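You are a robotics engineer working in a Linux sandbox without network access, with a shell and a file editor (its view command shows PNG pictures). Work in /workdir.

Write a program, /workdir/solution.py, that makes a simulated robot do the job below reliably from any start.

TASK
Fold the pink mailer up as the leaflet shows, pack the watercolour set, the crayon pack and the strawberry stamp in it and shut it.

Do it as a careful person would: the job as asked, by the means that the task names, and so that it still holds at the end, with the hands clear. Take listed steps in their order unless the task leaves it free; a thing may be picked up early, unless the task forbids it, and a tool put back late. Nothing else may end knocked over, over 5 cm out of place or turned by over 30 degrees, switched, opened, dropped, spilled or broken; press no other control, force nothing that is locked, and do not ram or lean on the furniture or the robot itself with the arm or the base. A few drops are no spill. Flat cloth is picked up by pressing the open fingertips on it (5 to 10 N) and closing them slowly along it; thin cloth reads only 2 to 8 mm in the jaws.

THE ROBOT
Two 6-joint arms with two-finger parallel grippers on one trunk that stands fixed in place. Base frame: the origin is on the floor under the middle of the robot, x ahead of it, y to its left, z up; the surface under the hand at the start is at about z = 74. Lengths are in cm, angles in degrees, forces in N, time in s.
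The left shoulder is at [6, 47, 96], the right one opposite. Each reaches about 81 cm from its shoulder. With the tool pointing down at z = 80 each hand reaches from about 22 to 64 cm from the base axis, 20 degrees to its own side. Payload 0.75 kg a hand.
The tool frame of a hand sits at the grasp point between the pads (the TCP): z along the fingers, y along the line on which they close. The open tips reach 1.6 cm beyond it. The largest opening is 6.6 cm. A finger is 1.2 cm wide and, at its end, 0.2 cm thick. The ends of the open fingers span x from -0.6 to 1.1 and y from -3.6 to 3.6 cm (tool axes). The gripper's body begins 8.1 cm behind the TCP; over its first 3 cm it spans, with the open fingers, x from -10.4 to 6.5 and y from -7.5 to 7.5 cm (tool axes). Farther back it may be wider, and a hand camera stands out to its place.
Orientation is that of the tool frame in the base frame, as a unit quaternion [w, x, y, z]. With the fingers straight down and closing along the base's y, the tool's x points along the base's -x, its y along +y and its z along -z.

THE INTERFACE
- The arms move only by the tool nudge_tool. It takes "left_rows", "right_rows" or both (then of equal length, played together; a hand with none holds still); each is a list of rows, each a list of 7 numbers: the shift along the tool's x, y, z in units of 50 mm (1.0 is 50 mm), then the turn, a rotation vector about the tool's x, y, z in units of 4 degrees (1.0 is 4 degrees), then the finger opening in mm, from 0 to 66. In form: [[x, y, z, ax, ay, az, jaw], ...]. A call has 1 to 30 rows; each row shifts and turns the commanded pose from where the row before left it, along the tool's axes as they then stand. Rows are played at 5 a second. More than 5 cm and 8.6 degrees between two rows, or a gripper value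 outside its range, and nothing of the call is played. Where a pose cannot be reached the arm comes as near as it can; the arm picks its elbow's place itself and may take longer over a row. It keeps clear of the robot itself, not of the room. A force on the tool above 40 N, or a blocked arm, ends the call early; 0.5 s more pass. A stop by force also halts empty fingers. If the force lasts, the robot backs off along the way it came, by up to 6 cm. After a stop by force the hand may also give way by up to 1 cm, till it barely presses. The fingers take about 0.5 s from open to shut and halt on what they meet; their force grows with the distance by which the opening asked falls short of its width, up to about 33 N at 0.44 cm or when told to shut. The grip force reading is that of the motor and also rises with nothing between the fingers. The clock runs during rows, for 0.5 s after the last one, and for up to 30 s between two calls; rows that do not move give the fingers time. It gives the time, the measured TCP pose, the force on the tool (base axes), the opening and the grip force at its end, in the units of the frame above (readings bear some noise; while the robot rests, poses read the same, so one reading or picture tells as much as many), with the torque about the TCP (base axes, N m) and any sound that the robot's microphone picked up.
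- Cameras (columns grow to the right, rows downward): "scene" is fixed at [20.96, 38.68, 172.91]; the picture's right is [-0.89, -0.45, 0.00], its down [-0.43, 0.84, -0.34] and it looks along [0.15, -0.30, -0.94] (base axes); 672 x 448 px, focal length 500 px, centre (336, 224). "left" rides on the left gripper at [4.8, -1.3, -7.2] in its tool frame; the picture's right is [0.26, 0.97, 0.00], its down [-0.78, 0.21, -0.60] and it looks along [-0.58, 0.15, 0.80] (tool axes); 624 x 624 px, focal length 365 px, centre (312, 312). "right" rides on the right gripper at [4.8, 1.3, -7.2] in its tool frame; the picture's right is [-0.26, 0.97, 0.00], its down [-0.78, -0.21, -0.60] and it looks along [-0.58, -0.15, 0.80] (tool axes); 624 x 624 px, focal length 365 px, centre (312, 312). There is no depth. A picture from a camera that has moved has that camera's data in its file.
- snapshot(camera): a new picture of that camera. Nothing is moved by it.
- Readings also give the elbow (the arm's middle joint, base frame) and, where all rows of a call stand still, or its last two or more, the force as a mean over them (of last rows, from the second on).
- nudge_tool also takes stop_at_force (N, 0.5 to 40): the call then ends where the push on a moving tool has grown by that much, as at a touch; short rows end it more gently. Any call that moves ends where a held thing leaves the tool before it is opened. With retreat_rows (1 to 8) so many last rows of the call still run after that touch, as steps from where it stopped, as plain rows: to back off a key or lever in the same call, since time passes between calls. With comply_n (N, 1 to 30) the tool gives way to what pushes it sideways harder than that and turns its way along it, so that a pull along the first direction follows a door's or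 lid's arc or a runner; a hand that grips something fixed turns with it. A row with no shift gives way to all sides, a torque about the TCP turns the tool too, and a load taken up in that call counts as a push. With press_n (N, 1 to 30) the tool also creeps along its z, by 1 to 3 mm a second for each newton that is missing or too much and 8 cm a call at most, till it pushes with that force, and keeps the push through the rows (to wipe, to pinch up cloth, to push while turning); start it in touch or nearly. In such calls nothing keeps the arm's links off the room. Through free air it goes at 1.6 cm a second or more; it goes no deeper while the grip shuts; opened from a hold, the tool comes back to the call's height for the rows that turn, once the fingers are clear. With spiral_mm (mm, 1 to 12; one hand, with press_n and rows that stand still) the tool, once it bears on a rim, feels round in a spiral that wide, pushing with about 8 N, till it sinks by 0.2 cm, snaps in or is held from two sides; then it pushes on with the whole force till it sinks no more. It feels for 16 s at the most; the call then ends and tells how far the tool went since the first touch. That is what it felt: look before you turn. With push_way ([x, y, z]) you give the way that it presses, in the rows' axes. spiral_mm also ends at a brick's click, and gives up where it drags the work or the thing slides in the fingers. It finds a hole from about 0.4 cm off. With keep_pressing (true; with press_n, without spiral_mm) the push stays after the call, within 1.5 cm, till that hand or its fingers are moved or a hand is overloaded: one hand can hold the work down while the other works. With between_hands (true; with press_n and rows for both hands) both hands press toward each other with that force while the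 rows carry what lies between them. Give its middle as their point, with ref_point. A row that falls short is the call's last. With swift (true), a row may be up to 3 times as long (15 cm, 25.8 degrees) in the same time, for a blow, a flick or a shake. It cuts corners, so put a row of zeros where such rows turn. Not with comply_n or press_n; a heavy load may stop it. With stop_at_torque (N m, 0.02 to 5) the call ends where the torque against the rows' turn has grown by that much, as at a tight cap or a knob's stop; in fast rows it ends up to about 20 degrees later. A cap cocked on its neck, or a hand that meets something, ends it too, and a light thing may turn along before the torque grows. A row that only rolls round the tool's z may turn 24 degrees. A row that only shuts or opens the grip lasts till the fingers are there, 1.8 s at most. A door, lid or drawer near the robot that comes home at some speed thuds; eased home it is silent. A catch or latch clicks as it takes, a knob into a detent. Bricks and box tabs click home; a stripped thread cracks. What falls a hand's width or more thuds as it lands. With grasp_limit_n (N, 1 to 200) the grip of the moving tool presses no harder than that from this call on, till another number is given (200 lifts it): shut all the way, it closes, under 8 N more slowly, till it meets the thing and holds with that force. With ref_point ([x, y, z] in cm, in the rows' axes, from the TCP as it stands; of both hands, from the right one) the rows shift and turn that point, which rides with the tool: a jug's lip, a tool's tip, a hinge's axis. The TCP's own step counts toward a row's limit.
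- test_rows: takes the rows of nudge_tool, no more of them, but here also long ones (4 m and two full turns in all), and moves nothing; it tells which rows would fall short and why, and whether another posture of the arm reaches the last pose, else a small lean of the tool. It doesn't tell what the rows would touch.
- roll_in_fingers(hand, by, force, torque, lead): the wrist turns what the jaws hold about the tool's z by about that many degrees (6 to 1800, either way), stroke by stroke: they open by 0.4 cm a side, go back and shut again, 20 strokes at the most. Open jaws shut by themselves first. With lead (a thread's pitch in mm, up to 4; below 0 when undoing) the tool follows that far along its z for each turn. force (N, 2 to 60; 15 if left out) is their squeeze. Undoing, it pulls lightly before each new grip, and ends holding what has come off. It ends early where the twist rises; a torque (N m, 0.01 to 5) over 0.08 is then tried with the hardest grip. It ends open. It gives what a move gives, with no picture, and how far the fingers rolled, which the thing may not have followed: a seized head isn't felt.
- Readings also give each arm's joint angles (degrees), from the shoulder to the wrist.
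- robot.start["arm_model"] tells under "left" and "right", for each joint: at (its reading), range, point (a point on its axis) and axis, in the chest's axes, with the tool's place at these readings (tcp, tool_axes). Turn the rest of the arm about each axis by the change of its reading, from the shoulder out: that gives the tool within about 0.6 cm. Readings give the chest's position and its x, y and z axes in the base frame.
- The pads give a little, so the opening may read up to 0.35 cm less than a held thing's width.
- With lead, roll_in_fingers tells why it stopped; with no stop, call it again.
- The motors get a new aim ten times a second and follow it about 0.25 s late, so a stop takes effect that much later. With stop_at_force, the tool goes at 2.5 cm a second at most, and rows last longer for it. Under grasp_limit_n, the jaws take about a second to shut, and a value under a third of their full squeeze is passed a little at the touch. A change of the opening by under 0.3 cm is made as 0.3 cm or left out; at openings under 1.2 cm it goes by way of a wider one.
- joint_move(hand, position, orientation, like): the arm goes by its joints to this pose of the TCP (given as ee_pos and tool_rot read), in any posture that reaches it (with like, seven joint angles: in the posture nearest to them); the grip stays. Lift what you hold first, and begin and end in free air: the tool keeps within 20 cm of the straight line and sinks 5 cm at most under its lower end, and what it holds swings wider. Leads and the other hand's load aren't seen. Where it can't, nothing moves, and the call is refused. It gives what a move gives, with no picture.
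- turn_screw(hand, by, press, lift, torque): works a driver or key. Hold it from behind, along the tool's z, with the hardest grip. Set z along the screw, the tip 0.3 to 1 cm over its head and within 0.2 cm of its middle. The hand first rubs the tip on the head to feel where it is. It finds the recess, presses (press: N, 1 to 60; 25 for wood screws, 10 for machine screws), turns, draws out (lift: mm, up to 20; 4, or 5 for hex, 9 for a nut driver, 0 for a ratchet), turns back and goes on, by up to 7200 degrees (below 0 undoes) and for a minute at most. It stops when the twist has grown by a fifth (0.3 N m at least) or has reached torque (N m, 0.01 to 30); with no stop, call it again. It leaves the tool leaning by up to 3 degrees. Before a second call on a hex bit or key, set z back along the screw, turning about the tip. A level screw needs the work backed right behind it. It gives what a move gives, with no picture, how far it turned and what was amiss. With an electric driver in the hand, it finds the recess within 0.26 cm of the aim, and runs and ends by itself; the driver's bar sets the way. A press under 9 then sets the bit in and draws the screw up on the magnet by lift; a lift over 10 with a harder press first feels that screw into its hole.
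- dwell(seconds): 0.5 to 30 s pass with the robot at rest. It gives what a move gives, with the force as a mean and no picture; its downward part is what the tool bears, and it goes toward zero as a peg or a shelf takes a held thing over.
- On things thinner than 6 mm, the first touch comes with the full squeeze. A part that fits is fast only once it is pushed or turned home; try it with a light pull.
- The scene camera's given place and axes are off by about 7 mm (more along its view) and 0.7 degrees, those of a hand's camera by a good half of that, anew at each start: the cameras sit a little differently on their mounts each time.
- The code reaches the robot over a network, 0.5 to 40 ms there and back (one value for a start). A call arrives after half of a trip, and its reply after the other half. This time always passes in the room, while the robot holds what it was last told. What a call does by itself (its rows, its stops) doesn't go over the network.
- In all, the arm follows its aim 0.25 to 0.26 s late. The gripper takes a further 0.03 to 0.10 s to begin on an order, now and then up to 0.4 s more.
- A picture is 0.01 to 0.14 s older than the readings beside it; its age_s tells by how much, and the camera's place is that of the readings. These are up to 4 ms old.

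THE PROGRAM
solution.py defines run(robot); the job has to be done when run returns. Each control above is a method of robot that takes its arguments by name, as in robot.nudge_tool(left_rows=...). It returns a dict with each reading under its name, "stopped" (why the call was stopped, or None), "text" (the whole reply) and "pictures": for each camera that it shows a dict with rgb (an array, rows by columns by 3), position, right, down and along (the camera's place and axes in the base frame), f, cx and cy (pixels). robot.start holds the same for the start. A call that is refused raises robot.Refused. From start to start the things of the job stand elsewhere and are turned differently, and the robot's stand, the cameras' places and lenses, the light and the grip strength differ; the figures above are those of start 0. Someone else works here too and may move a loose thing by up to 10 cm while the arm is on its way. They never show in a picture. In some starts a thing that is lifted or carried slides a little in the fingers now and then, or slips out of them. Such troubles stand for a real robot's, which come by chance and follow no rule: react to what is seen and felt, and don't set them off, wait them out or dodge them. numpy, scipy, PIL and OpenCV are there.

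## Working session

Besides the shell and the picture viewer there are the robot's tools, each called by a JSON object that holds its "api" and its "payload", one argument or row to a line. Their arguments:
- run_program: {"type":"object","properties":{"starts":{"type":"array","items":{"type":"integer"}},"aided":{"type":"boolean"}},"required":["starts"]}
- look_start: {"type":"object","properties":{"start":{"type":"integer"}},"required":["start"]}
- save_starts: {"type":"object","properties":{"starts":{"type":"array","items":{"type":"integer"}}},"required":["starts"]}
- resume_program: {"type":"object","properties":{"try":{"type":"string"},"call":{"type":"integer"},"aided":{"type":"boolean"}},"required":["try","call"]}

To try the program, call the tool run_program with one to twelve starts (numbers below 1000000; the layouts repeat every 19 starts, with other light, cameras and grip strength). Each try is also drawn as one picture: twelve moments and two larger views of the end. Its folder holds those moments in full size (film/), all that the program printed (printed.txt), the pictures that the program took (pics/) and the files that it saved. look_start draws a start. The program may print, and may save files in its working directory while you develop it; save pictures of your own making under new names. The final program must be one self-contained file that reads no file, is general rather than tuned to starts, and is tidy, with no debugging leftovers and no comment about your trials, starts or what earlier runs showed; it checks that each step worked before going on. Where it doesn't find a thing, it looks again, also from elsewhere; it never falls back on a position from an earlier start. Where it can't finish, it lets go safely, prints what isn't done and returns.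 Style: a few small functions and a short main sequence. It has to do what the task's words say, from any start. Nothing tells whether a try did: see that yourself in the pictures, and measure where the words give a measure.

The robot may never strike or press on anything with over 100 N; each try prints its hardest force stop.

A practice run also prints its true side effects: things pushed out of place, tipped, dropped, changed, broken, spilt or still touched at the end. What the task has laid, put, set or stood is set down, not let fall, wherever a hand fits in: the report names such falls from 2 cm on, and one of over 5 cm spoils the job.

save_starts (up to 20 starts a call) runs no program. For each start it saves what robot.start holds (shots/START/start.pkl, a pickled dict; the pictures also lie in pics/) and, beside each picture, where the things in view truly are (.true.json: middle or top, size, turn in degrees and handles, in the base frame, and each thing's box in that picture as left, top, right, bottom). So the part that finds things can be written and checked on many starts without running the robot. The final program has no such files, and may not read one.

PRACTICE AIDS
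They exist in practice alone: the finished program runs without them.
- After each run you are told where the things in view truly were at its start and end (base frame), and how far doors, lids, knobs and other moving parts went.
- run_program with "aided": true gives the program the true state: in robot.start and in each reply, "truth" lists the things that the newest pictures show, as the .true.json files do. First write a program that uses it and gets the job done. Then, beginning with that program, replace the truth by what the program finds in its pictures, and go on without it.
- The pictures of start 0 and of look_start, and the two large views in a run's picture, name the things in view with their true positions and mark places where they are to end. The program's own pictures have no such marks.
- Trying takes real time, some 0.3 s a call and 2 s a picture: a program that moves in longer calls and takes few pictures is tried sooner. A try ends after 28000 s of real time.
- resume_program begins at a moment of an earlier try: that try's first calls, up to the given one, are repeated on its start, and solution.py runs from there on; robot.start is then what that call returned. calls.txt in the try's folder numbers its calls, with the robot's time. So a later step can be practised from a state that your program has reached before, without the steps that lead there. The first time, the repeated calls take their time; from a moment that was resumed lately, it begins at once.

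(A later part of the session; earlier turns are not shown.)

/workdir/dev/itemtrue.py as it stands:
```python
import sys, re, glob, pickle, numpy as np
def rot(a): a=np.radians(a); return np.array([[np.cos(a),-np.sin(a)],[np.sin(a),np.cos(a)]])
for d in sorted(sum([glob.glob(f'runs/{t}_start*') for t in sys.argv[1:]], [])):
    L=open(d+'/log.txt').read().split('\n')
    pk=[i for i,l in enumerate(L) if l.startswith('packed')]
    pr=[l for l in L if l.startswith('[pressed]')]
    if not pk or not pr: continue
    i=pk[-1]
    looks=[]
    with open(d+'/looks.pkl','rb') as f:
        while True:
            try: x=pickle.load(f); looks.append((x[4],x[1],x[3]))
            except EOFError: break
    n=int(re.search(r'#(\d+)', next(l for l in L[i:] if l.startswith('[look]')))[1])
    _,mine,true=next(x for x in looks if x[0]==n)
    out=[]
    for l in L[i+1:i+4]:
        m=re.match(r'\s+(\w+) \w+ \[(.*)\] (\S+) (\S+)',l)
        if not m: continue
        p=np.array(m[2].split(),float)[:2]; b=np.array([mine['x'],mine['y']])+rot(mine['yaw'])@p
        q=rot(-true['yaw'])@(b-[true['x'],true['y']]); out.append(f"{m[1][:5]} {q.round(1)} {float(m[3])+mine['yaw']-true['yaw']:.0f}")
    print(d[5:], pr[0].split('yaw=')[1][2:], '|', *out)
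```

```bash
cd /workdir && for s in 52 53 54; do echo "#### $s"; awk '/^== 7/{p=1} p' runs/093_start$s/log.txt | cut -c1-190 | head -60; done
```

```text
#### 52
== 7 kink_flap from call 184
  (slid) l miss [-0.1  0.   0. ] 1deg F [13. -2.  8.] w 1.2 r miss [-0.2 -0.   0. ] 0deg F [12.  8.  4.] w 1.15
[look] #194 t=559 x=35.3 y=11.6 yaw=-5 front=76 back=71 lid=6 Lfe=92(!86) Lbe=85(!79) Rfe=80 Rbe=82 e=0.95
STOP stopped in row 7 (right hand): the force on the tool passed its limit at 40 N (the reading [-1.5  1.9  3.5] [5.4 5.9 3.7]
  aligned left [0. 0. 0.] 578.0 None
  aligned right [-0.  0.  0.] 578.8 None
Starting over: stopped in row 7 (right hand): the force on the tool passed its limit at 40 N (the readings are from after the stop); the commanded pose is now the measured one
   at ['fold:1398', 'kink_flap:987', 'pry:873', 'move:283', '_play2:1514'] 202
[trouble] #203 x=35.2 y=11.5 yaw=-5 front=75 back=70 lid=8 Lfe=86 Lbe=79 Rfe=82 Rbe=81
[look] #208 t=588 x=35.3 y=11.6 yaw=-5 front=76 back=71 lid=6 Lfe=97(!86) Lbe=87(!79) Rfe=80 Rbe=81 Ri=-0 e=0.94
[look] #220 t=624 x=35.2 y=11.6 yaw=-5 front=76 back=71 lid=7 Lfe=97(!86) Lbe=88(!79) Rfe=80 Rbe=81 Ri=22 e=0.99
== 8 lift_flap from call 220
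[look] #229 t=653 x=35.2 y=11.7 yaw=-5 front=77 back=69 lid=9 Lfe=97(!86) Lbe=88(!79) Rfe=80 Rbe=81 Ro=36 Ri=26(!20) e=0.98
== 9 roll_side from call 229
[low] #239 x=37.1 y=22.9 yaw=-7 front=77 back=74 lid=10 Lfe=141 Lbe=88 Rfe=82 Rbe=81 Rw=-9 Ro=28 Rt=11 Ri=68
  () r miss [ 0.4 -0.2  0.2] 1deg F [ -9. -21.   4.] w 3.7
[squeezed] #241 x=37.0 y=23.0 yaw=-7 front=77 back=74 lid=10 Lfe=139 Lbe=80 Rfe=82 Rbe=81 Rw=-9 Ro=32 Ri=34
  () r miss [ 0.3 -0.3 -0.1] 0deg F [11. 22. -6.] w 0.0
[seated] #243 x=37.0 y=23.0 yaw=-7 front=77 back=74 lid=10 Lfe=138 Lbe=80 Rfe=82 Rbe=81 Rw=-9 Ro=16 Rt=5 Ri=49
  () r miss [ 0.2 -0.9 -0.7] 1deg F [-1. -1. 28.] w 0.0
[squeezed] #247 x=36.4 y=24.4 yaw=-4 front=77 back=73 lid=10 Lfe=92 Lbe=80 Rfe=82 Rbe=81 Rw=-9 Ro=30 Ri=32
  () r miss [ 0.6 -0.1  0.2] 1deg F [ 6. 11. -7.] w 0.0
[seated] #249 x=36.4 y=24.4 yaw=-4 front=77 back=73 lid=10 Lfe=92 Lbe=80 Rfe=82 Rbe=81 Rw=-9 Ro=21 Ri=37
  () r miss [ 0.2 -0.7 -0.7] 1deg F [-1. -5. 26.] w 0.0
[squeezed] #253 x=36.8 y=25.4 yaw=-5 front=77 back=73 lid=10 Lfe=91 Lbe=80 Rfe=82 Rbe=81 Rw=-9 Ro=27 Ri=32
  () r miss [0.7 0.1 0.4] 1deg F [ 9. 19. -6.] w 0.0
[seated] #255 x=36.9 y=25.4 yaw=-5 front=77 back=73 lid=10 Lfe=91 Lbe=80 Rfe=82 Rbe=81 Rw=-9 Ro=23 Ri=31
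  () r miss [ 0.2 -0.9 -0.7] 1deg F [-4. -6. 23.] w 0.0
[squeezed] #259 x=36.9 y=25.4 yaw=-5 front=78 back=73 lid=10 Lfe=91 Lbe=80 Rfe=82 Rbe=81 Rw=-9 Ro=28 Ri=30
  () r miss [ 0.5 -0.   0.5] 1deg F [11. 20. -4.] w 0.0
[seated] #261 x=36.9 y=25.4 yaw=-5 front=78 back=73 lid=10 Lfe=91 Lbe=80 Rfe=82 Rbe=81 Rw=-9 Ro=24 Ri=30
  () r miss [ 0.1 -1.  -0.7] 1deg F [-3. -4. 35.] w 0.0
STOP stopped in row 2 (right hand): the force on the tool passed its limit at 56 N (the reading [ 0.2 -0.4 -1.2] [ 5.1 10.8  1.1]
  aligned left [0. 0. 0.] 720.1 None
  aligned right [0. 0. 0.] 720.9 None
Starting over: stopped in row 2 (right hand): the force on the tool passed its limit at 56 N (the readings are from after the stop); the commanded pose is now the measured one
   at ['fold:1398', 'roll_side:1066', 'roll_over:1050', 'seat_tabs:1023', 'move:283', '_play2:1514'] 265
[trouble] #266 x=36.9 y=25.4 yaw=-5 front=78 back=73 lid=10 Lfe=91 Lbe=80 Rfe=82 Rbe=81 Rw=-9 Ro=24 Ri=29
MOVED [37.1 24.  -5. ] [35.2 11.7 -5. ]
[look] #271 t=729 x=36.8 y=25.9 yaw=-5 front=79 back=71 lid=11 Lfe=99(!74) Lbe=92(!80) Rfe=80 Rbe=82 Ro=26 Rt=28 Ri=2 e=0.86
[look] #281 t=749 x=34.9 y=11.5 yaw=-5 front=89 back=73 lid=9 Lfe=97(!74) Lbe=92(!80) Rfe=80 Rbe=81 Ro=29 Rt=25 e=0.89
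[low] #290 x=35.7 y=11.1 yaw=-6 front=92 back=78 lid=9 Lfe=78 Lbe=80 Lw=-5 Rfe=81 Rbe=80 Ri=29
  () r miss [ 0.3 -0.3 -0. ] 1deg F [-12. -27.   5.] w 3.67
[squeezed] #292 x=35.8 y=11.3 yaw=-6 front=92 back=77 lid=9 Lfe=80 Lbe=80 Lw=-5 Rfe=86 Rbe=80 Ri=29
  () r miss [ 0.3 -0.2 -0.2] 1deg F [13. 23. -1.] w 0.28
[seated] #294 x=35.8 y=11.2 yaw=-6 front=92 back=77 lid=9 Lfe=80 Lbe=80 Lw=-5 Rfe=86 Rbe=80 Ri=29
  () r miss [ 0.1 -0.3 -0.4] 0deg F [ 0. -1. 18.] w 0.4
STOP stopped in row 10 (left hand): the force on the tool passed its limit at 40 N (the reading [0.7 0.3 2.7] [-3.5 -7.2  0.8]
  aligned left [ 0. -0.  0.] 784.4 None
  aligned right [0. 0. 0.] 785.1 None
Starting over: stopped in row 10 (left hand): the force on the tool passed its limit at 40 N (the readings are from after the stop); the commanded pose is now the measured one
   at ['fold:1398', 'roll_side:1066', 'roll_over:1050', 'seat_tabs:1022', 'move:283', '_play2:1514'] 297
[trouble] #298 x=35.9 y=11.2 yaw=-6 front=92 back=77 lid=9 Lfe=82 Lbe=80 Lw=-5 Rfe=85 Rbe=80 Ri=29
[look] #303 t=794 x=35.7 y=10.8 yaw=-6 front=89 back=72(!77) lid=16(!9) Lfe=96(!75) Lbe=102(!80) Rfe=80 Rbe=82 Ro=9 Rt=39 Ri=-11 e=0.91
[low] #312 x=36.2 y=10.5 yaw=-7 front=92 back=79 lid=9 Lfe=78 Lbe=81 Lw=-5 Rfe=83 Rbe=80 Ri=29
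  () r miss [ 0.1 -0.1 -0. ] 1deg F [-10. -26.   5.] w 3.83
[squeezed] #314 x=36.3 y=10.5 yaw=-7 front=92 back=79 lid=9 Lfe=79 Lbe=82 Lw=-5 Rfe=87 Rbe=80 Ro=7 Ri=29
  () r miss [ 0.2 -0.2 -0.1] 0deg F [ 6. 11.  1.] w 0.3
[seated] #316 x=36.3 y=10.5 yaw=-7 front=92 back=79 lid=9 Lfe=79 Lbe=82 Lw=-5 Rfe=87 Rbe=80 Ro=4 Ri=29
  () r miss [ 0.1 -0.2 -0.4] 0deg F [ 7. 13. 23.] w 0.35
#### 53
== 7 kink_flap from call 182
  (slid) l miss [-0.2 -0.1 -0.1] 0deg F [12. -3.  5.] w 1.18 r miss [-0.2 -0.2 -0. ] 1deg F [11.  6.  5.] w 1.16
[look] #192 t=557 x=35.3 y=11.7 yaw=-6 front=74 back=71 lid=5 Lfe=85 Lbe=85 Rfe=87 Rbe=85 e=0.96
[look] #204 t=593 x=35.0 y=12.0 yaw=-5 front=74 back=69 lid=8 Lfe=85 Lbe=86(!80) Rfe=87 Rbe=85 Ri=21 e=0.99
== 8 lift_flap from call 204
[look] #213 t=621 x=34.9 y=11.9 yaw=-5 front=75 back=68 lid=8 Lfe=85 Lbe=86(!80) Rfe=87 Rbe=85 Ro=38 Ri=21 e=0.99
== 9 roll_side from call 213
[low] #223 x=34.9 y=11.7 yaw=-5 front=91 back=84 lid=8 Lfe=88 Lbe=82 Rfe=90 Rbe=90 Ro=90 Rt=65 Ri=88
  () r miss [ 0.5 -0.   0.4] 1deg F [-10. -19.   6.] w 3.65
[squeezed] #225 x=34.9 y=12.1 yaw=-6 front=91 back=84 lid=8 Lfe=94 Lbe=86 Rfe=90 Rbe=90 Ro=90 Rt=64 Ri=116
  () r miss [0.3 0.2 0.1] 1deg F [12. 25. -1.] w 0.82
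[seated] #227 x=34.8 y=11.8 yaw=-6 front=91 back=84 lid=8 Lfe=90 Lbe=83 Rfe=90 Rbe=90 Ro=90 Rt=64 Ri=116
  () r miss [ 0.1 -0.2 -0.5] 0deg F [-2. -1. 23.] w 0.91
STOP stopped in row 2 (right hand): the held thing left the tool; the commanded pose is now the [-2.7  0.1  1.5] [-0.6 -0.3 -0.2]
  aligned left [-0.  0. -0.] 665.3 None
  aligned right [0. 0. 0.] 666.1 None
[squeezed] #234 x=35.0 y=11.9 yaw=-5 front=91 back=83 lid=8 Lfe=86 Lbe=81 Rfe=90 Rbe=90 Ro=90 Rt=59 Ri=120
  () r miss [0.5 0.  0.2] 0deg F [ 4.  2. -8.] w 0.83
[seated] #236 x=34.9 y=11.9 yaw=-5 front=91 back=83 lid=8 Lfe=85 Lbe=81 Rfe=90 Rbe=90 Ro=90 Rt=61 Ri=119
  () r miss [ 0.5 -0.   0.8] 0deg F [-1. -5. 30.] w 0.84
[squeezed] #240 x=35.0 y=12.0 yaw=-6 front=91 back=84 lid=8 Lfe=90 Lbe=86 Rfe=90 Rbe=90 Ro=90 Rt=59 Ri=120
  () r miss [0.5 0.1 0.1] 0deg F [ 1. -1. -3.] w 0.82
[seated] #242 x=35.0 y=12.0 yaw=-6 front=91 back=84 lid=8 Lfe=90 Lbe=86 Rfe=90 Rbe=90 Ro=90 Rt=61 Ri=118
  () r miss [ 0.2  0.  -0.5] 0deg F [ 1.  1. 16.] w 0.94
[squeezed] #246 x=35.1 y=12.0 yaw=-5 front=91 back=83 lid=8 Lfe=92 Lbe=81 Rfe=90 Rbe=90 Ro=90 Rt=59 Ri=121
  () r miss [0.4 0.2 0.2] 0deg F [ 2.  0. -8.] w 0.82
[seated] #248 x=35.1 y=11.9 yaw=-6 front=91 back=83 lid=9 Lfe=90 Lbe=81 Rfe=90 Rbe=90 Ro=90 Rt=60 Ri=119
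  () r miss [ 0.2 -0.1 -0.5] 0deg F [ 1.  0. 27.] w 0.9
[look] #255 t=707 x=35.4 y=12.3 yaw=-6 front=97(!92) back=78 lid=12 Lfe=86(!92) Lbe=88(!81) Rfe=86 Rbe=85 Ro=84 Rt=45 Ri=66(!94) e=0.97
[low] #264 x=35.2 y=12.0 yaw=-5 front=91 back=80 lid=8 Lfe=92 Lbe=81 Rfe=90 Rbe=90 Ro=90 Rt=38 Ri=110
  () r miss [ 0.5 -0.1  0.9] 0deg F [-11. -25.  12.] w 3.9
[squeezed] #266 x=35.3 y=12.1 yaw=-6 front=91 back=81 lid=8 Lfe=94 Lbe=81 Rfe=90 Rbe=90 Ro=90 Rt=50 Ri=117
  () r miss [0.4 0.2 0.5] 1deg F [ 8. 16. -5.] w 1.88
STOP stopped in row 10 (right hand): the held thing left the tool; the commanded pose is now th [-2.4  0.7  2.5] [2.1 3.8 1.8]
  aligned left [-0.  0.  0.] 741.3 None
  aligned right [-0. -0.  0.] 742.1 None
[seated] #271 x=35.3 y=12.1 yaw=-6 front=91 back=83 lid=9 Lfe=91 Lbe=81 Rfe=90 Rbe=90 Ro=90 Rt=55 Ri=120
  () r miss [ 0.1 -0.1 -0.5] 0deg F [ 7. 14. 17.] w 1.42
STOP stopped in row 3 (right hand): the held thing left the tool; the commanded pose is now the [-2.6  0.4  2.2] [1.7 3.  0.2]
  aligned left [-0.  0.  0.] 748.3 None
  aligned right [ 0. -0.  0.] 749.6 None
[squeezed] #278 x=35.3 y=12.2 yaw=-5 front=91 back=83 lid=8 Lfe=83 Lbe=80 Rfe=90 Rbe=90 Ro=90 Rt=58 Ri=121
  () r miss [ 0.1 -0.2 -0.3] 0deg F [ 10.  17. -10.] w 0.82
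[seated] #280 x=35.2 y=12.1 yaw=-6 front=91 back=83 lid=9 Lfe=80 Lbe=80 Rfe=90 Rbe=90 Ro=90 Rt=60 Ri=119
  () r miss [ 0.1 -0.2 -0.5] 0deg F [-4. -7. 20.] w 0.9
[squeezed] #284 x=35.4 y=12.3 yaw=-6 front=91 back=85 lid=9 Lfe=82 Lbe=89 Rfe=90 Rbe=90 Ro=90 Rt=58 Ri=122
  () r miss [ 0.1  0.  -0.1] 0deg F [  5.   6. -10.] w 0.82
[seated] #286 x=35.4 y=12.2 yaw=-6 front=91 back=85 lid=9 Lfe=80 Lbe=87 Rfe=90 Rbe=90 Ro=90 Rt=62 Ri=118
  () r miss [ 0.1 -0.1 -0.5] 0deg F [-1. -4. 16.] w 0.91
[squeezed] #290 x=35.5 y=12.3 yaw=-6 front=91 back=83 lid=9 Lfe=88 Lbe=81 Rfe=90 Rbe=90 Ro=90 Rt=59 Ri=121
  () r miss [0.3 0.1 0.2] 0deg F [-1. -3. -3.] w 0.8
[seated] #292 x=35.4 y=12.1 yaw=-7 front=91 back=83 lid=9 Lfe=85 Lbe=81 Rfe=90 Rbe=90 Ro=90 Rt=60 Ri=119
  () r miss [-0.1 -0.3 -0.6] 0deg F [10. 19. 31.] w 0.91
[look] #299 t=793 x=35.6 y=12.2 yaw=-6 front=95 back=80 lid=10 Lfe=88 Lbe=93(!81) Rfe=90 Rbe=85 Ro=94(!88) Rt=45 Ri=65(!95) e=0.99
[low] #308 x=35.5 y=12.1 yaw=-7 front=91 back=81 lid=9 Lfe=90 Lbe=81 Rfe=90 Rbe=90 Ro=90 Rt=38 Ri=114
  () r miss [0.1 0.1 0.4] 0deg F [-11. -21.   6.] w 3.82
[squeezed] #310 x=35.5 y=12.1 yaw=-7 front=91 back=82 lid=9 Lfe=91 Lbe=81 Rfe=90 Rbe=90 Ro=90 Rt=57 Ri=123
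  () r miss [-0. -0. -0.] 0deg F [11. 21. -6.] w 0.82
[seated] #312 x=35.5 y=12.1 yaw=-7 front=91 back=83 lid=9 Lfe=91 Lbe=81 Rfe=90 Rbe=90 Ro=90 Rt=60 Ri=120
  () r miss [-0.2 -0.1 -0.6] 0deg F [10. 20. 22.] w 0.92
#### 54
== 7 kink_flap from call 209
  (slid) l miss [-0.3 -0.1  0.1] 1deg F [11. -1.  8.] w 1.17 r miss [-0.2 -0.3 -0. ] 1deg F [11.  8.  4.] w 1.16
[look] #219 t=620 x=35.7(!35.0) y=11.5 yaw=-6 front=75 back=72 Lfe=86 Lbe=85(!78) Rfe=84 Rbe=87 e=0.96
[look] #231 t=656 x=35.6(!35.0) y=11.6 yaw=-5 front=77 back=71 Lfe=87 Lbe=87(!78) Rfe=84 Rbe=87(!81) Ri=18 e=0.99
== 8 lift_flap from call 231
[look] #240 t=685 x=35.6(!34.9) y=11.6 yaw=-5 front=77 back=71 Lfe=87 Lbe=88(!78) Rfe=84 Rbe=87(!82) Ro=40 Ri=15 e=0.99
== 9 roll_side from call 240
[low] #250 x=35.2 y=11.7 yaw=-5 front=91 back=80 lid=5 Lfe=88 Lbe=78 Lw=-3 Rfe=95 Rbe=92 Ro=90 Rt=47 Ri=104
  () r miss [0.1 0.1 0.4] 1deg F [ -4. -10.   8.] w 3.86
[squeezed] #252 x=35.2 y=11.8 yaw=-5 front=91 back=82 lid=5 Lfe=91 Lbe=78 Lw=-3 Rfe=90 Rbe=90 Ro=90 Rt=56 Ri=123
  () r miss [ 0.1 -0.1 -0. ] 0deg F [10. 17. -5.] w 0.82
[seated] #254 x=35.2 y=11.8 yaw=-5 front=91 back=82 lid=5 Lfe=91 Lbe=78 Lw=-3 Rfe=90 Rbe=90 Ro=90 Rt=59 Ri=120
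  () r miss [-0.1 -0.1 -0.5] 0deg F [-5. -8. 21.] w 0.94
[squeezed] #258 x=35.3 y=11.8 yaw=-5 front=91 back=83 lid=5 Lfe=89 Lbe=78 Lw=-3 Rfe=90 Rbe=90 Ro=90 Rt=58 Ri=122
  () r miss [ 0.4 -0.  -0.4] 0deg F [  3.   4. -10.] w 0.82
[seated] #260 x=35.3 y=11.8 yaw=-5 front=91 back=83 lid=5 Lfe=90 Lbe=78 Lw=-3 Rfe=90 Rbe=90 Ro=90 Rt=60 Ri=120
  () r miss [ 0.2 -0.1 -0.6] 1deg F [-2. -4. 21.] w 0.92
[squeezed] #264 x=35.4 y=12.0 yaw=-5 front=91 back=83 lid=5 Lfe=93 Lbe=82 Lw=-3 Rfe=90 Rbe=90 Ro=90 Rt=58 Ri=122
  () r miss [ 0.2  0.1 -0.2] 0deg F [12. 24. -2.] w 0.82
[seated] #266 x=35.4 y=11.9 yaw=-5 front=91 back=83 lid=5 Lfe=92 Lbe=82 Lw=-3 Rfe=90 Rbe=90 Ro=90 Rt=60 Ri=120
  () r miss [ 0.   0.1 -0.5] 0deg F [ 4.  8. 20.] w 0.92
[squeezed] #270 x=35.4 y=12.0 yaw=-5 front=91 back=83 lid=5 Lfe=88 Lbe=78 Lw=-3 Rfe=90 Rbe=90 Ro=90 Rt=58 Ri=122
  () r miss [ 0.2  0.1 -0.3] 0deg F [  1.   2. -10.] w 0.82
[seated] #272 x=35.4 y=11.9 yaw=-5 front=91 back=83 lid=5 Lfe=88 Lbe=78 Lw=-3 Rfe=90 Rbe=90 Ro=90 Rt=60 Ri=120
  () r miss [-0.1 -0.  -0.6] 0deg F [-3. -4. 27.] w 0.94
[look] #279 t=766 x=36.1(!35.5) y=11.5 yaw=-5 front=96 back=79 lid=8 Lfe=87 Lbe=91(!78) Rfe=87 Rbe=87 Ro=84 Rt=44 Ri=65(!97) e=0.97
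[low] #288 x=35.5 y=11.8 yaw=-5 front=91 back=81 lid=5 Lfe=89 Lbe=78 Lw=-3 Rfe=90 Rbe=90 Ro=90 Rt=36 Ri=118
  () r miss [-0.   0.1  0.1] 0deg F [-11. -21.   2.] w 3.76
[squeezed] #290 x=35.6 y=11.8 yaw=-5 front=91 back=82 lid=5 Lfe=89 Lbe=78 Lw=-3 Rfe=90 Rbe=90 Ro=90 Rt=56 Ri=123
  () r miss [-0.1  0.  -0.2] 0deg F [13. 24. -7.] w 0.82
[seated] #292 x=35.6 y=11.8 yaw=-5 front=91 back=82 lid=5 Lfe=89 Lbe=78 Lw=-3 Rfe=90 Rbe=90 Ro=90 Rt=60 Ri=119
  () r miss [-0.  -0.1 -0.2] 0deg F [ 1.  3. 25.] w 0.88
[squeezed] #296 x=35.6 y=11.8 yaw=-5 front=91 back=83 lid=5 Lfe=91 Lbe=78 Lw=-3 Rfe=90 Rbe=90 Ro=90 Rt=58 Ri=122
  () r miss [ 0.3 -0.1 -0.3] 1deg F [  6.  12. -10.] w 0.82
[seated] #298 x=35.6 y=11.7 yaw=-5 front=91 back=83 lid=5 Lfe=91 Lbe=78 Lw=-3 Rfe=90 Rbe=90 Ro=90 Rt=60 Ri=120
  () r miss [-0.  -0.2 -0.5] 0deg F [-4. -7. 21.] w 0.94
[squeezed] #302 x=35.7 y=11.7 yaw=-5 front=91 back=84 lid=5 Lfe=88 Lbe=83 Lw=-3 Rfe=90 Rbe=90 Ro=90 Rt=58 Ri=122
  () r miss [ 0.2 -0.1 -0.1] 1deg F [ 6.  6. -3.] w 0.82
[seated] #304 x=35.7 y=11.7 yaw=-5 front=91 back=84 lid=5 Lfe=88 Lbe=83 Lw=-3 Rfe=90 Rbe=90 Ro=90 Rt=60 Ri=119
  () r miss [ 0.  -0.1 -0.6] 0deg F [ 5.  9. 18.] w 0.92
[squeezed] #308 x=35.8 y=11.8 yaw=-5 front=91 back=83 lid=5 Lfe=89 Lbe=78 Lw=-3 Rfe=90 Rbe=90 Ro=90 Rt=58 Ri=122
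  () r miss [ 0.3 -0.1 -0.1] 1deg F [ 9. 16. -3.] w 0.8
[seated] #310 x=35.7 y=11.7 yaw=-5 front=91 back=83 lid=5 Lfe=88 Lbe=78 Lw=-3 Rfe=90 Rbe=90 Ro=90 Rt=60 Ri=120
  () r miss [ 0.1 -0.2 -0.6] 0deg F [10. 17. 31.] w 0.92
[look] #317 t=844 x=36.4(!35.9) y=11.3 yaw=-5 front=96 back=77 lid=10(!5) Lfe=87 Lbe=94(!78) Rfe=87 Rbe=87 Ro=117(!88) Rt=45 Ri=66(!98) e=0.97
[look] #328 t=868 x=34.7(!34.1) y=11.8 yaw=-6 front=92 back=78 Lfe=89(!83) Lbe=94(!78) Rfe=75 Rbe=81 Ro=112 Rt=45 Ri=66 e=0.93
STOP stopped in row 15 (right hand): the force on the tool passed its limit at 40 N (the readin [-1.8 -0.2  2.6] [10.5 22.1 -5. ]
  aligned left [-0.  0. -0.] 906.1 None
  aligned right [ 0.1 -0.1  0.3] 906.9 None
Starting over: stopped in row 15 (right hand): the force on the tool passed its limit at 40 N (the readings are from after the stop); the commanded pose is now the measured one
   at ['fold:1398', 'roll_side:1066', 'roll_over:1047', 'move:283', '_play2:1514'] 341
[trouble] #342 x=35.1 y=11.7 yaw=-6 front=91 back=80 lid=5 Lfe=83 Lbe=78 Lw=-3 Rfe=90 Rbe=89 Ro=89 Rt=36 Ri=111
MOVED [37.3 -1.2 11.9] [34.7 11.8 -6.1]
[look] #347 t=915 x=38.2(!28.4) y=0.7(!9.6) yaw=9(!-12) front=60(!85) back=96(!66) lid=9(!4) Lfe=71 Lbe=94(!78) Lw=-25(!-1) Rfe=98 Rbe=93 Ro=114(!63) Rt=45(!34) Ri=66(!73) e=0.67 TILT 66
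MOVED [ 41.7  14.3 -36. ] [35.  11.5 -6. ]
[look] #357 t=936 x=39.0(!34.3) y=13.1(!17.7) yaw=-28(!-6) front=35(!88) back=78(!65) Lfe=86(!68) Lbe=94(!77) Rfe=80 Rbe=88 Ro=93 Rt=45 Ri=66 e=0.49
[look] #367 t=954 x=33.7(!33.0) y=13.6(!17.5) yaw=-5 front=29(!73) back=70 Lfe=74(!68) Lbe=74 Lw=-20(!-1) Rfe=81 Rbe=101 Ro=95 Rt=48 Ri=66 e=0.85
[look] #377 t=972 x=35.0(!34.0) y=15.0(!15.5) yaw=-5 front=58(!88) back=71(!65) Lfe=82(!68) Lbe=73 Lw=-7(!-1) Rfe=93 Rbe=100 Ro=73 Rt=23 Ri=68 e=0.86
[look] #387 t=990 x=34.5(!33.9) y=11.9 yaw=-6 front=90 back=68 Lfe=85(!68) Lbe=84(!77) Rfe=93 Rbe=99 Ro=66 Rt=23 Ri=71 e=0.94
STOP stopped in row 12 (right hand): the force on the tool passed its limit at 40 N (the readin [0.1 0.4 0.5] [ 9.7 17.5  4.2]
```

```bash
cd /workdir && cat dev/devlib.py; python3 dev/itemtrue.py 093
```

```text
import pickle, os, sys, time
np.set_printoptions(precision=2, suppress=True, linewidth=200)
class Counted:
    def __init__(self, robot, n=0):
        self._r, self.n, self.start, self.Refused = robot, n, robot.start, robot.Refused
    def __getattr__(self, name):
        f = getattr(self._r, name)
        def g(**k):
            self.n += 1
            return f(**k)
        return g
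def checkpoint(tag, rig, mailer, **extra):
    d = dict(arms=[dict(a.__dict__) for a in rig.arms], rig={k: v for k, v in rig.__dict__.items() if k not in ('robot', 'left', 'right', 'arms', 'views', 'reply', 'm')}, mailer=dict(mailer.__dict__), n=rig.robot.n, extra=extra)
    pickle.dump(d, open(f'ck_{tag}.pkl', 'wb')); print('CHECKPOINT', tag, 'call', rig.robot.n)
def restore(robot, path):
    d = pickle.load(open(path, 'rb'))
    rig = Rig.__new__(Rig); rig.clicks = 0; rig.__dict__.update(d['rig']); rig.robot = Counted(robot, d['n']) if robot else None
    rig.arms = []
    for a in d['arms']:
        arm = Arm.__new__(Arm); arm.push = np.zeros(3); arm.vigour = 1.0; arm.__dict__.update(a); rig.arms.append(arm)
    rig.left, rig.right = rig.arms
    m = Mailer(0, 0, 0); m.__dict__.update(d['mailer']); m.state = {('tabs', 1): 0, ('tabs', -1): 0, **m.state}
    return rig, m
def overlay(view, mailer, name=None):
    im = view.rgb.copy()
    for o in mailer.outlines():
        o = in_front(o, view)
        if len(o) > 2: cv2.polylines(im, [np.round(np.clip(view.project(o), -3e3, 3e3) * 8).astype(np.int32)], True, (0, 255, 0), 1, cv2.LINE_AA, 3)
    if name: cv2.imwrite(name, im[..., ::-1])
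    return im
def dump_views(name, views, mailer):
    pickle.dump(([dict({k: v for k, v in v.__dict__.items() if k not in ('rig', 'arm')}, armname=v.arm.name if v.arm else None) for v in views], dict(mailer.state)), open(name, 'wb'))
def load_views(name, rig):
    ds, st = pickle.load(open(name, 'rb')); out = []
    for d in ds:
        v = View.__new__(View); v.__dict__.update(d); v.rig = rig; v.arm = getattr(rig, d['armname']) if d['armname'] else None; out.append(v)
    m = Mailer(0, 0, 0); m.state.update(st)
    return out, m
def short(n):
    w = n.replace('pink mailer', '').split()
    return ''.join(x[0] for x in w).upper() if len(w) > 1 else (w[0] if w else 'box')
KEYS = {'front ear': 'front ear', 'back ear': 'back ear', 'lid wing': 'wing', 'outer wall': 'outer', 'wall top': 'top', 'inner wall': 'inner'}
def true_state(T, yaw0):
    st = {}; axis = {}; piv = {}; cen = {}
    for t in T:
        if t['name'] == 'pink mailer': st.update(x=t['centre'][0], y=t['centre'][1], yaw=wrap(t['yaw'] + 90), tilt=t['tilt'])
        if 'now' in t and t['name'].startswith('pink'):
            w = t['name'].replace('pink mailer ', '').split(); s = {'left': 1, 'right': -1}.get(w[0])
            key = (KEYS[' '.join(w[1:])], s) if s else {'front wall': 'front', 'back wall': 'back', 'lid': 'lid'}.get(' '.join(w), 'tuck')
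            st[key] = t['now']; axis[key] = np.array(t['axis']) * (s or 1); piv[key] = np.array(t['pivot']); cen[key] = np.array(t['centre'])
    Tm = rot(Z, st.get('yaw', yaw0))
    def elev(name):
        for s in (1, -1):
            if (name, s) in axis: a = Tm.T @ axis[name, s]; return np.degrees(np.arctan2(a[2], a[0]))
    if 'back' not in st and elev('back ear') is not None: st['back'] = elev('back ear')
    if 'front' not in st and elev('front ear') is not None: st['front'] = -elev('front ear')
    if 'lid' not in st and 'back' in st and elev('wing') is not None: st['lid'] = wrap(elev('wing') - st['back'])
    for s in (1, -1):
        for k in ('top', 'inner'):
            if (k, s) in piv and ('outer', s) not in st and k == 'top' and 'x' in st:
                a = Tm.T @ (piv[k, s] - (st['x'], st['y'], 74.15)); st['outer', s] = np.degrees(np.arctan2(a[2], a[1] * s - 10.83))
    return st
def show(st):
    n = lambda k: k if isinstance(k, str) else 'LR'[k[1] < 0] + ''.join(w[0] for w in k[0].split())
    return ' '.join(f"{n(k)}={v:.{1 if k in ('x', 'y') else 0}f}" for k, v in st.items() if abs(v) > 2.5 or k in ('x', 'y', 'yaw'))
def truth(rig, tag='', *arms):
    T = []
    if globals().get('QUIET'): return
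    for a in arms or (None,): v = View(rig, a); T += rig.truth or []
    st = true_state(T, rig.m.state['yaw']); rig.true = st
    print(f'[{tag}] #{rig.robot.n}', show({k: st[k] for k in ['x', 'y', 'yaw', 'tilt', *PANELS] if k in st and (k in rig.m.loose or k not in PANELS or abs(st[k] - 90) > 6)}))
    return v
def where(rig, mailer, tag='', *arms):
    o, T = mailer.frame()
    print(f'  ({tag})', *[f"{a.name[0]} miss {(T.T @ (a.pose()[0] - a.goal()[0])).round(1)} {np.linalg.norm(to_rotvec(a.pose()[1].T @ a.goal()[1])):.0f}deg F {a.force.round()} w {a.width}" for a in arms or rig.arms])
def tipat(arm, m, finger=0):
    o, T = m.frame(); p, R = arm.pose()
    return T.T @ (p + R @ vec(0.25, finger * arm.width / 2, 1.6) - o)
def relook(rig, m, tag='', arms=(None,), extra={}):
    v = truth(rig, tag, *arms[::-1])
    m.state.update({k: x for k, x in rig.true.items() if k != 'tilt'})
    e = fit_mailer([v], m, {'x': 1, 'y': 1, 'yaw': 3, **extra}, (12, 8, 4))
    print('    fit', len(e), np.median(np.abs(e)).round(2), np.round([m.state[k] for k in ('x', 'y', 'yaw', *extra)], 2))
    return v
STATES = {}
def _state(rig):
    import copy
    return copy.deepcopy(dict(arms=[dict(a.__dict__) for a in rig.arms], rig={k: v for k, v in rig.__dict__.items() if k not in ('robot', 'left', 'right', 'arms', 'views', 'reply', 'm', 'truth')}, mailer=dict(rig.m.__dict__), n=rig.robot.n))
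def _save(rig):
    if getattr(rig, 'm', None) is not None and hasattr(rig.robot, 'n'):
        STATES[rig.robot.n] = _state(rig); pickle.dump(STATES, open('states.pkl', 'wb'))
_play = Rig.play
def _play2(self, tracks, **o):
    _save(self); r = _play(self, tracks, **o); _save(self); return r
Rig.play = _play2
def at(robot, name, n):
    """state of try `name` after call n"""
    S = pickle.load(open(f'/workdir/runs/{name}/states.pkl', 'rb'))
    k = max(k for k in S if k <= n); d = S[k]; d['n'] = n; print('resumed from state', k, 'at call', n)
    pickle.dump(d, open('/tmp/_ck.pkl', 'wb'))
    rig, m = restore(robot, '/tmp/_ck.pkl'); STATES.update({j: s for j, s in S.items() if j < k})
    return rig, m
_restore = restore
def restore(robot, path):
    rig, m = _restore(robot, path); rig.m = m; return rig, m

_update = Rig.update
def _update2(self, reply):
    _update(self, reply)
    for l in reply['text'].split('\n'):
        if any(w in l for w in ('sound', 'click', 'heard', 'thud', 'microphone')): print('  SOUND', self.robot.n if hasattr(self.robot, 'n') else '', l[:150])
Rig.update = _update2
def record(rig, m, views, creases):
    rig_prior[:] = [dict(m.state), creases, time.process_time()]
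rig_prior = []
def report(rig, m, views, errors, creases):
    st = true_state([t for v in views for t in v.truth or []], m.state['yaw']); rig.true = st; rig.truth = [t for v in views for t in v.truth or []]
    n = lambda k: k if isinstance(k, str) else 'LR'[k[1] < 0] + ''.join(w[0] for w in k[0].split())
    keys = [k for k in ('x', 'y', 'yaw', *PANELS) if k in PLACE or k in m.loose and (abs(m.state[k]) > 6 or abs(st.get(k, 0)) > 6 or k in rig_prior[1]) or k not in m.loose and abs(st.get(k, m.state[k]) - m.state[k]) > 6]
    def one(k):
        d = 1 if k in ('x', 'y') else 0
        off = k in st and abs(st[k] - m.state[k]) > (0.45 if d else 1.5 if k == 'yaw' else 5)
        return f"{n(k)}={m.state[k]:.{d}f}" + (f"(!{st[k]:.{d}f})" if off else '')
    print(f"[look] #{rig.robot.n} t={rig.reply['time_s']:.0f}", *map(one, keys), f"e={np.mean(np.abs(errors) < 2):.2f}", *(['TILT', st['tilt']] if st.get('tilt', 0) > 2 else []))
    with open('looks.pkl', 'ab') as f:
        pickle.dump(([dict({k: v for k, v in v.__dict__.items() if k not in ('rig', 'arm', 'truth', 'rgb')}, png=cv2.imencode('.png', v.rgb)[1], armname=v.arm.name if v.arm else None) for v in views], rig_prior[0], rig_prior[1], st, rig.robot.n), f)
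    _save(rig)
def failed(rig, e):
    import traceback; print('   at', [f'{f.name}:{f.lineno}' for f in traceback.extract_tb(e.__traceback__)][1:-1], rig.robot.n)
    if 'DRY' in globals(): raise e
    truth(rig, 'trouble')
def items(rig, m):
    o, T = m.frame()
    for t in {t['name']: t for t in rig.truth or []}.values():
        if t['name'] in [x.name for x in THINGS]: print('   ', t['name'], (T.T @ (t['centre'] - o)).round(1), wrap(t['yaw'] - m.state['yaw'], 180).round(), t['tilt'])
def steps(rig, m, first=0, last=99):
    todo = [(fold, x) for x in FOLDING] + [(pack, (x,)) for x in THINGS] + [(fold, x) for x in SHUTTING]
    for i, (f, args) in list(enumerate(todo))[first:last]:
        print('==', i, args[0].name if f is pack else args[2].__name__, 'from call', rig.robot.n); _save(rig)
        try: f(rig, m, *args)
        except Exception as e:
            if 'DRY' in globals(): raise
            import traceback; print('FAILED', repr(e), [f'{f.name}:{f.lineno}' for f in traceback.extract_tb(e.__traceback__)], rig.robot.n); return truth(rig, 'failed')
    let_go(rig, *rig.arms); print('END')

_print = print
def print(*a, **k):
    if 'file' in k or 'DRY' in globals(): return _print(*a, **k)
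    with open('log.txt', 'a') as f: _print(*a, **k, file=f)
def at_any(robot, *options):
    def off(o):
        S = pickle.load(open(f'/workdir/runs/{o[0]}/states.pkl', 'rb')); d = S[max(k for k in S if k <= o[1])]
        return sum(np.abs(np.delete(robot.start[a['name'] + '_joint angles'], 2) - a['read']).sum() for a in d['arms'])
    o = min(options, key=off); print('AT', o, round(off(o), 1))
    return (*at(robot, *o[:2]), *o[2:])
093_start38 lid=91 tuck=89 Lw=94 Rw=97 | water [-0.5 -5.5] -0 crayo [-0.2  0.5] 2 straw [-1.9  5.4] 92
093_start39 lid=91 tuck=89 Lw=93 Rw=96 | water [-0.1 -5.6] -1 crayo [0.2 0.6] -1 straw [-1.8  5.6] -91
093_start42 lid=91 tuck=89 Lw=94 Rw=94 | water [-0.  -5.6] -0 crayo [0.2 0.6] -0 straw [-1.5  5.6] -0
093_start43 lid=91 tuck=89 Lw=91 Rw=94 | water [ 0.4 -5.6] 3 crayo [0.1 0.7] 2 straw [-1.5  5.8] -84
093_start44 lid=87 tuck=38 Lw=95 Rw=95 | water [-0.2 -5.4] 1 crayo [-0.3  0.9] -0 straw [-1.7  5.8] -0
093_start46 lid=91 tuck=89 Lw=94 Rw=94 | water [-0.  -5.9] 1 crayo [-0.6  0.3] -1 straw [-1.7  5.4] -1
093_start49 lid=91 tuck=89 Lw=94 Rw=91 | water [-0.5 -5.5] 0 crayo [-0.3  0.9] -1 straw [-1.7  6. ] 88
093_start50 lid=91 tuck=89 Lw=94 Rw=98 | water [-0.2 -5.2] 0 crayo [0. 1.] 2 straw [-1.7  5.9] -88
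093_start55 lid=91 tuck=89 Lw=94 Rw=93 | water [ 0.2 -5.6] 0 crayo [0.1 0.9] -1 straw [-1.5  5.8] 89
```

```bash
cd /workdir && sed -n 1,135p src/c_vision.py
```

```text
# ---------------------------------------------------------------- the mailer's shape

CARD = 0.3  # thickness
HALF_DEPTH, HALF_WIDTH, HEIGHT = 6.65, 10.83, 6.8


def mirrored(half):
    return half + [(u, -v) for u, v in reversed(half)]


def panel_table():
    """name: (parent, point on its crease, crease axis for folding up, outline in the flat blank)."""
    panels = {
        "base": (None, (0, 0), X, mirrored([(-6.65, 10.83), (6.65, 10.83)])),
        "front": ("base", (-6.65, 0), Y, mirrored([(-13.3, 1.2), (-13.3, 10.5), (-6.65, 10.5)]) + [(-12.4, 0)]),
        "back": ("base", (6.65, 0), -Y, mirrored([(6.65, 10.5), (13.45, 10.5)])),
        "lid": ("back", (13.45, 0), -Y, mirrored([(13.45, 9.7), (26.15, 9.7)])),
        "tuck": ("lid", (26.15, 0), -Y, mirrored([(26.15, 9.23), (30.5, 9.23), (31.9, 8.65), (32.5, 7.27)])),
    }
    ear = [(6.85, 10.5), (6.9, 16.65), (11.77, 16.65), (13.07, 14.1), (13.25, 10.5)]
    wing = [(13.6, 9.7), (14.5, 11.97), (15.95, 13.5), (17.8, 14.8), (19.3, 15.53), (23.7, 15.53), (25.7, 9.7)]
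    for s in (1, -1):
        for name, parent, v, outline in (
                ("front ear", "front", 10.5, [(-u, v) for u, v in ear]),
                ("back ear", "back", 10.5, ear),
                ("wing", "lid", 9.7, wing),
                ("outer", "base", 10.83, [(-6.7, 10.83), (-6.7, 17.65), (6.7, 17.65), (6.7, 10.83)]),
                ("top", ("outer", s), 17.65, [(-6.4, 17.65), (-6.4, 18.34), (6.4, 18.34), (6.4, 17.65)]),
                ("inner", ("top", s), 18.34, [(-6.35, 18.34), (-6.1, 24.87), (6.1, 24.87), (6.35, 18.34)])):
            panels[name, s] = (parent, (0, s * v), s * X, [(a, s * b) for a, b in outline])
    return {name: (parent, vec(*point, CARD / 2), axis, np.array([(u, v, CARD / 2) for u, v in outline]))
            for name, (parent, point, axis, outline) in panels.items()}


PANELS = panel_table()
SLOTS = [np.array([(u + a, v + b, CARD / 2) for a, b in ((-1.35, -0.2), (1.35, -0.2), (1.35, 0.2), (-1.35, 0.2))])
         for u in (-3.4, 3.4) for v in (-10.14, 10.14)]


class Mailer:
    """Where the mailer lies, how far each crease is folded and how many tabs of each side have clicked home."""

    def __init__(self, x, y, yaw):
        self.state = {"x": x, "y": y, "yaw": yaw, ("tabs", 1): 0, ("tabs", -1): 0, **{name: 0.0 for name in PANELS}}
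        self.loose = list(PANELS)[1:]  # the creases that no tab locks yet

    def but(self, changes):
        """The same mailer with some entries of its state changed."""
        other = Mailer(0, 0, 0)
        other.state = {**self.state, **changes}
        return other

    def frame(self):
        return vec(self.state["x"], self.state["y"], TABLE), rot(Z, self.state["yaw"])

    def placements(self):
        """name: (turn, shift) that take a panel from the flat blank to the base frame."""
        origin, turn = self.frame()
        placed = {None: (turn, origin)}
        for name, (parent, point, axis, _) in PANELS.items():
            turn, shift = placed[parent]
            fold = turn @ rot(axis, self.state[name])
            placed[name] = fold, shift + turn @ point - fold @ point
        return placed

    def touch(self, point, z, y, jaw=SHUT, finger=0, push=(0, 0, 0)):
        """The pose with a fingertip (1 or -1 along y; 0: their middle) resting on a point; all in the mailer's frame."""
        origin, turn = self.frame()
        tool = turn @ axes(z, y)
        tip = tool @ vec(0.25, finger * jaw / 20, 1.6) - Z * (np.abs(tool[2, :2]) @ (0.6, 0.2))
        return Pose(origin + turn @ point - tip, tool, jaw, turn @ push)

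    def pinch(self, name, point, z, y, jaw=SHUT):
        """The pose with the TCP at a point (u, v) of a panel; point and tool axes are given as in the flat blank."""
        turn, shift = self.placements()[name]
        return Pose(shift + turn @ vec(*point, CARD / 2), turn @ axes(z, y), jaw)

    def outlines(self):
        """The corners of the panels, then those of the slots."""
        placed = self.placements()
        shapes = [(name, panel[3]) for name, panel in PANELS.items()] + [("base", slot) for slot in SLOTS]
        return [outline @ placed[name][0].T + placed[name][1] for name, outline in shapes]

    def edge_points(self):
        corners = np.vstack(self.outlines())
        return corners[EDGE_FROM] + (corners[EDGE_TO] - corners[EDGE_FROM]) * EDGE_SHARE[:, None]


def edge_samples(spacing=0.6):
    """For points spread along all edges: the corners they lie between and how far along."""
    samples, first = [], 0
    for outline in Mailer(0, 0, 0).outlines():
        for i, j in zip(range(len(outline)), np.roll(range(len(outline)), -1)):
            n = int(np.linalg.norm(outline[j] - outline[i]) / spacing)
            samples += [(first + i, first + j, (k + 0.5) / n) for k in range(n if n > 1 else 0)]
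        first += len(outline)
    return (np.array(column) for column in zip(*samples))


EDGE_FROM, EDGE_TO, EDGE_SHARE = edge_samples()


# ---------------------------------------------------------------- pictures

CAMERA_PLACE = vec(4.82, -1.27, -7.22)  # of the left hand, in its tool frame; the right one is mirrored
CAMERA_AXES = axes(vec(-0.578, 0.152, 0.802), vec(-0.775, 0.204, -0.597))


class View:
    """A picture, and the calibrated camera that took it."""

    def __init__(self, rig, arm=None):
        name = arm.name if arm else "scene"
        reply = rig.robot.snapshot(camera=name)
        picture = reply["pictures"][name]
        rig.truth = self.truth = reply.get("truth")  #DEV
        self.rig, self.arm, self.rgb, self.f = rig, arm, picture["rgb"], picture["f"]
        self.centre = vec(picture["cx"], picture["cy"]) - 0.5
        self.given = np.array(picture["position"]), axes(picture["along"], np.array(picture["down"]))
        self.read = arm.read.copy() if arm else None
        self.aim()

    def aim(self):
        """Work out the camera's true place and axes from the present calibration."""
        if self.arm:
            mirror = vec(1, self.arm.side, 1)
            p, tool = forward(self.arm.side, self.read + self.arm.offset)
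            self.place = p + tool @ (CAMERA_PLACE * mirror + self.arm.mount[:3])
            self.axes = tool @ from_rotvec(self.arm.mount[3:]) @ (
                CAMERA_AXES * mirror[:, None] * vec(self.arm.side, 1, 1))
        else:
            self.place = self.given[0] + self.rig.scene_mount[:3]
            self.axes = from_rotvec(self.rig.scene_mount[3:]) @ self.given[1]
```

```bash
cd /workdir && ls runs/093_start54/pics | sed -n 60,100p | tr '\n' ' '; echo; sed -n 238,256p runs/093_start54/calls.txt | cut -c1-150; for d in runs/093_start* runs/090_start*; do echo -n "${d#runs/}: "; awk '/^== 9/{p=1} p&&/^\[low\]/{print; exit}' $d/log.txt | cut -c1-140; done
```

```text
087_left.png 097_scene.json 097_scene.png 098_left.json 098_left.png 108_scene.json 108_scene.png 109_left.json 109_left.png 119_scene.json 119_scene.png 120_left.json 120_left.png 140_scene.json 140_scene.png 141_left.json 141_left.png 150_scene.json 150_scene.png 151_left.json 151_left.png 152_right.json 152_right.png 166_scene.json 166_scene.png 167_left.json 167_left.png 184_scene.json 184_scene.png 185_left.json 185_left.png 205_scene.json 205_scene.png 206_left.json 206_left.png 226_scene.json 226_scene.png 227_left.json 227_left.png 247_scene.json 247_scene.png 
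238 684.7 s nudge_tool
239 684.8 s snapshot
240 684.8 s snapshot
241 690.7 s nudge_tool
242 693.1 s nudge_tool
243 694.9 s nudge_tool
244 698.0 s nudge_tool
245 701.4 s nudge_tool
246 703.4 s nudge_tool
247 706.4 s nudge_tool
248 711.9 s nudge_tool
249 716.0 s nudge_tool
250 716.0 s snapshot
251 718.7 s nudge_tool
252 718.7 s snapshot
253 721.3 s nudge_tool
254 721.3 s snapshot
255 723.9 s nudge_tool
256 725.9 s nudge_tool
093_start38: [low] #264 x=35.2 y=11.5 yaw=-6 front=88 back=88 lid=6 Lfe=90 Lbe=83 Lw=-3 Rfe=90 Rbe=90 Ro=89 Rt=98 Ri=54
093_start39: [low] #230 x=34.9 y=11.8 yaw=-5 front=87 back=89 lid=4 Lfe=85 Lbe=82 Rfe=90 Rbe=90 Ro=90 Rt=99 Ri=54
093_start42: [low] #232 x=35.0 y=12.1 yaw=-5 front=88 back=88 lid=4 Lfe=84 Lbe=82 Lw=5 Rfe=90 Rbe=90 Ro=90 Rt=100 Ri=53
093_start43: [low] #234 x=35.6 y=12.2 yaw=-5 front=85 back=84 lid=5 Lfe=84 Lbe=81 Lw=-3 Rfe=90 Rbe=90 Ro=90 Rt=70 Ri=83
093_start44: [low] #234 x=35.6 y=12.1 yaw=-5 front=91 back=84 lid=8 Lfe=85 Lbe=81 Rfe=90 Rbe=90 Ro=90 Rt=89 Ri=64
093_start46: [low] #232 x=36.1 y=11.8 yaw=-6 front=86 back=89 lid=5 Lfe=85 Lbe=84 Rfe=90 Rbe=90 Ro=90 Rt=99 Ri=53
093_start49: [low] #223 x=34.8 y=11.9 yaw=-5 front=86 back=86 lid=5 Lfe=86 Lbe=84 Rfe=90 Rbe=90 Ro=89 Rt=98 Ri=54
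093_start50: [low] #232 x=35.6 y=11.9 yaw=-5 front=85 back=88 lid=5 Lfe=82 Lbe=86 Rfe=90 Rbe=90 Ro=90 Rt=91 Ri=63
093_start52: [low] #239 x=37.1 y=22.9 yaw=-7 front=77 back=74 lid=10 Lfe=141 Lbe=88 Rfe=82 Rbe=81 Rw=-9 Ro=28 Rt=11 Ri=68
093_start53: [low] #223 x=34.9 y=11.7 yaw=-5 front=91 back=84 lid=8 Lfe=88 Lbe=82 Rfe=90 Rbe=90 Ro=90 Rt=65 Ri=88
093_start54: [low] #250 x=35.2 y=11.7 yaw=-5 front=91 back=80 lid=5 Lfe=88 Lbe=78 Lw=-3 Rfe=95 Rbe=92 Ro=90 Rt=47 Ri=104
093_start55: [low] #223 x=34.9 y=11.9 yaw=-6 front=88 back=89 lid=4 Lfe=89 Lbe=86 Lw=-3 Rfe=90 Rbe=90 Ro=89 Rt=98 Ri=54
090_start19: [low] #239 x=35.2 y=11.7 yaw=-6 front=90 back=89 lid=4 Lfe=88 Lbe=82 Rfe=90 Rbe=90 Ro=89 Rt=98 Ri=56
090_start21: [low] #223 x=35.2 y=11.7 yaw=-6 front=90 back=87 lid=4 Lfe=87 Lbe=83 Lw=-3 Rfe=90 Rbe=90 Ro=90 Rt=98 Ri=53
090_start22: [low] #224 x=35.4 y=12.5 yaw=-5 front=86 back=87 lid=7 Lfe=84 Lbe=83 Lw=-3 Rfe=90 Rbe=90 Ro=90 Rt=98 Ri=53
090_start23: [low] #232 x=34.9 y=12.1 yaw=-5 front=85 back=89 lid=6 Lfe=84 Lbe=84 Rfe=90 Rbe=90 Ro=90 Rt=92 Ri=61
090_start24: [low] #223 x=36.2 y=11.8 yaw=-5 front=87 back=87 lid=8 Lfe=86 Lbe=83 Rfe=90 Rbe=90 Ro=90 Rt=99 Ri=53
090_start26: [low] #243 x=35.0 y=12.0 yaw=-6 front=84 back=85 lid=5 Lfe=84 Lbe=81 Rfe=90 Rbe=90 Ro=90 Rt=88 Ri=64
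090_start27: [low] #224 x=35.8 y=11.6 yaw=-5 front=91 back=88 lid=5 Lfe=90 Lbe=84 Rfe=90 Rbe=90 Ro=90 Rt=65 Ri=88
090_start28: [low] #234 x=35.6 y=11.5 yaw=-6 front=88 back=87 lid=5 Lfe=86 Lbe=83 Lw=-3 Rfe=90 Rbe=90 Ro=90 Rt=99 Ri=53
090_start29: [low] #256 x=35.2 y=12.0 yaw=-6 front=86 back=87 lid=6 Lfe=86 Lbe=88 Lw=3 Rfe=92 Rbe=90 Ro=90 Rt=97 Ri=54
090_start32: [low] #223 x=35.2 y=12.0 yaw=-5 front=91 back=89 lid=4 Lfe=87 Lbe=82 Rfe=90 Rbe=90 Ro=89 Rt=98 Ri=54
090_start33: [low] #223 x=34.9 y=11.7 yaw=-6 front=85 back=87 lid=10 Lfe=87 Lbe=85 Rfe=91 Rbe=90 Ro=89 Rt=95 Ri=58
090_start35: [low] #232 x=35.2 y=12.0 yaw=-4 front=90 back=88 lid=5 Lfe=89 Lbe=85 Rfe=90 Rbe=90 Ro=90 Rt=99 Ri=52
```

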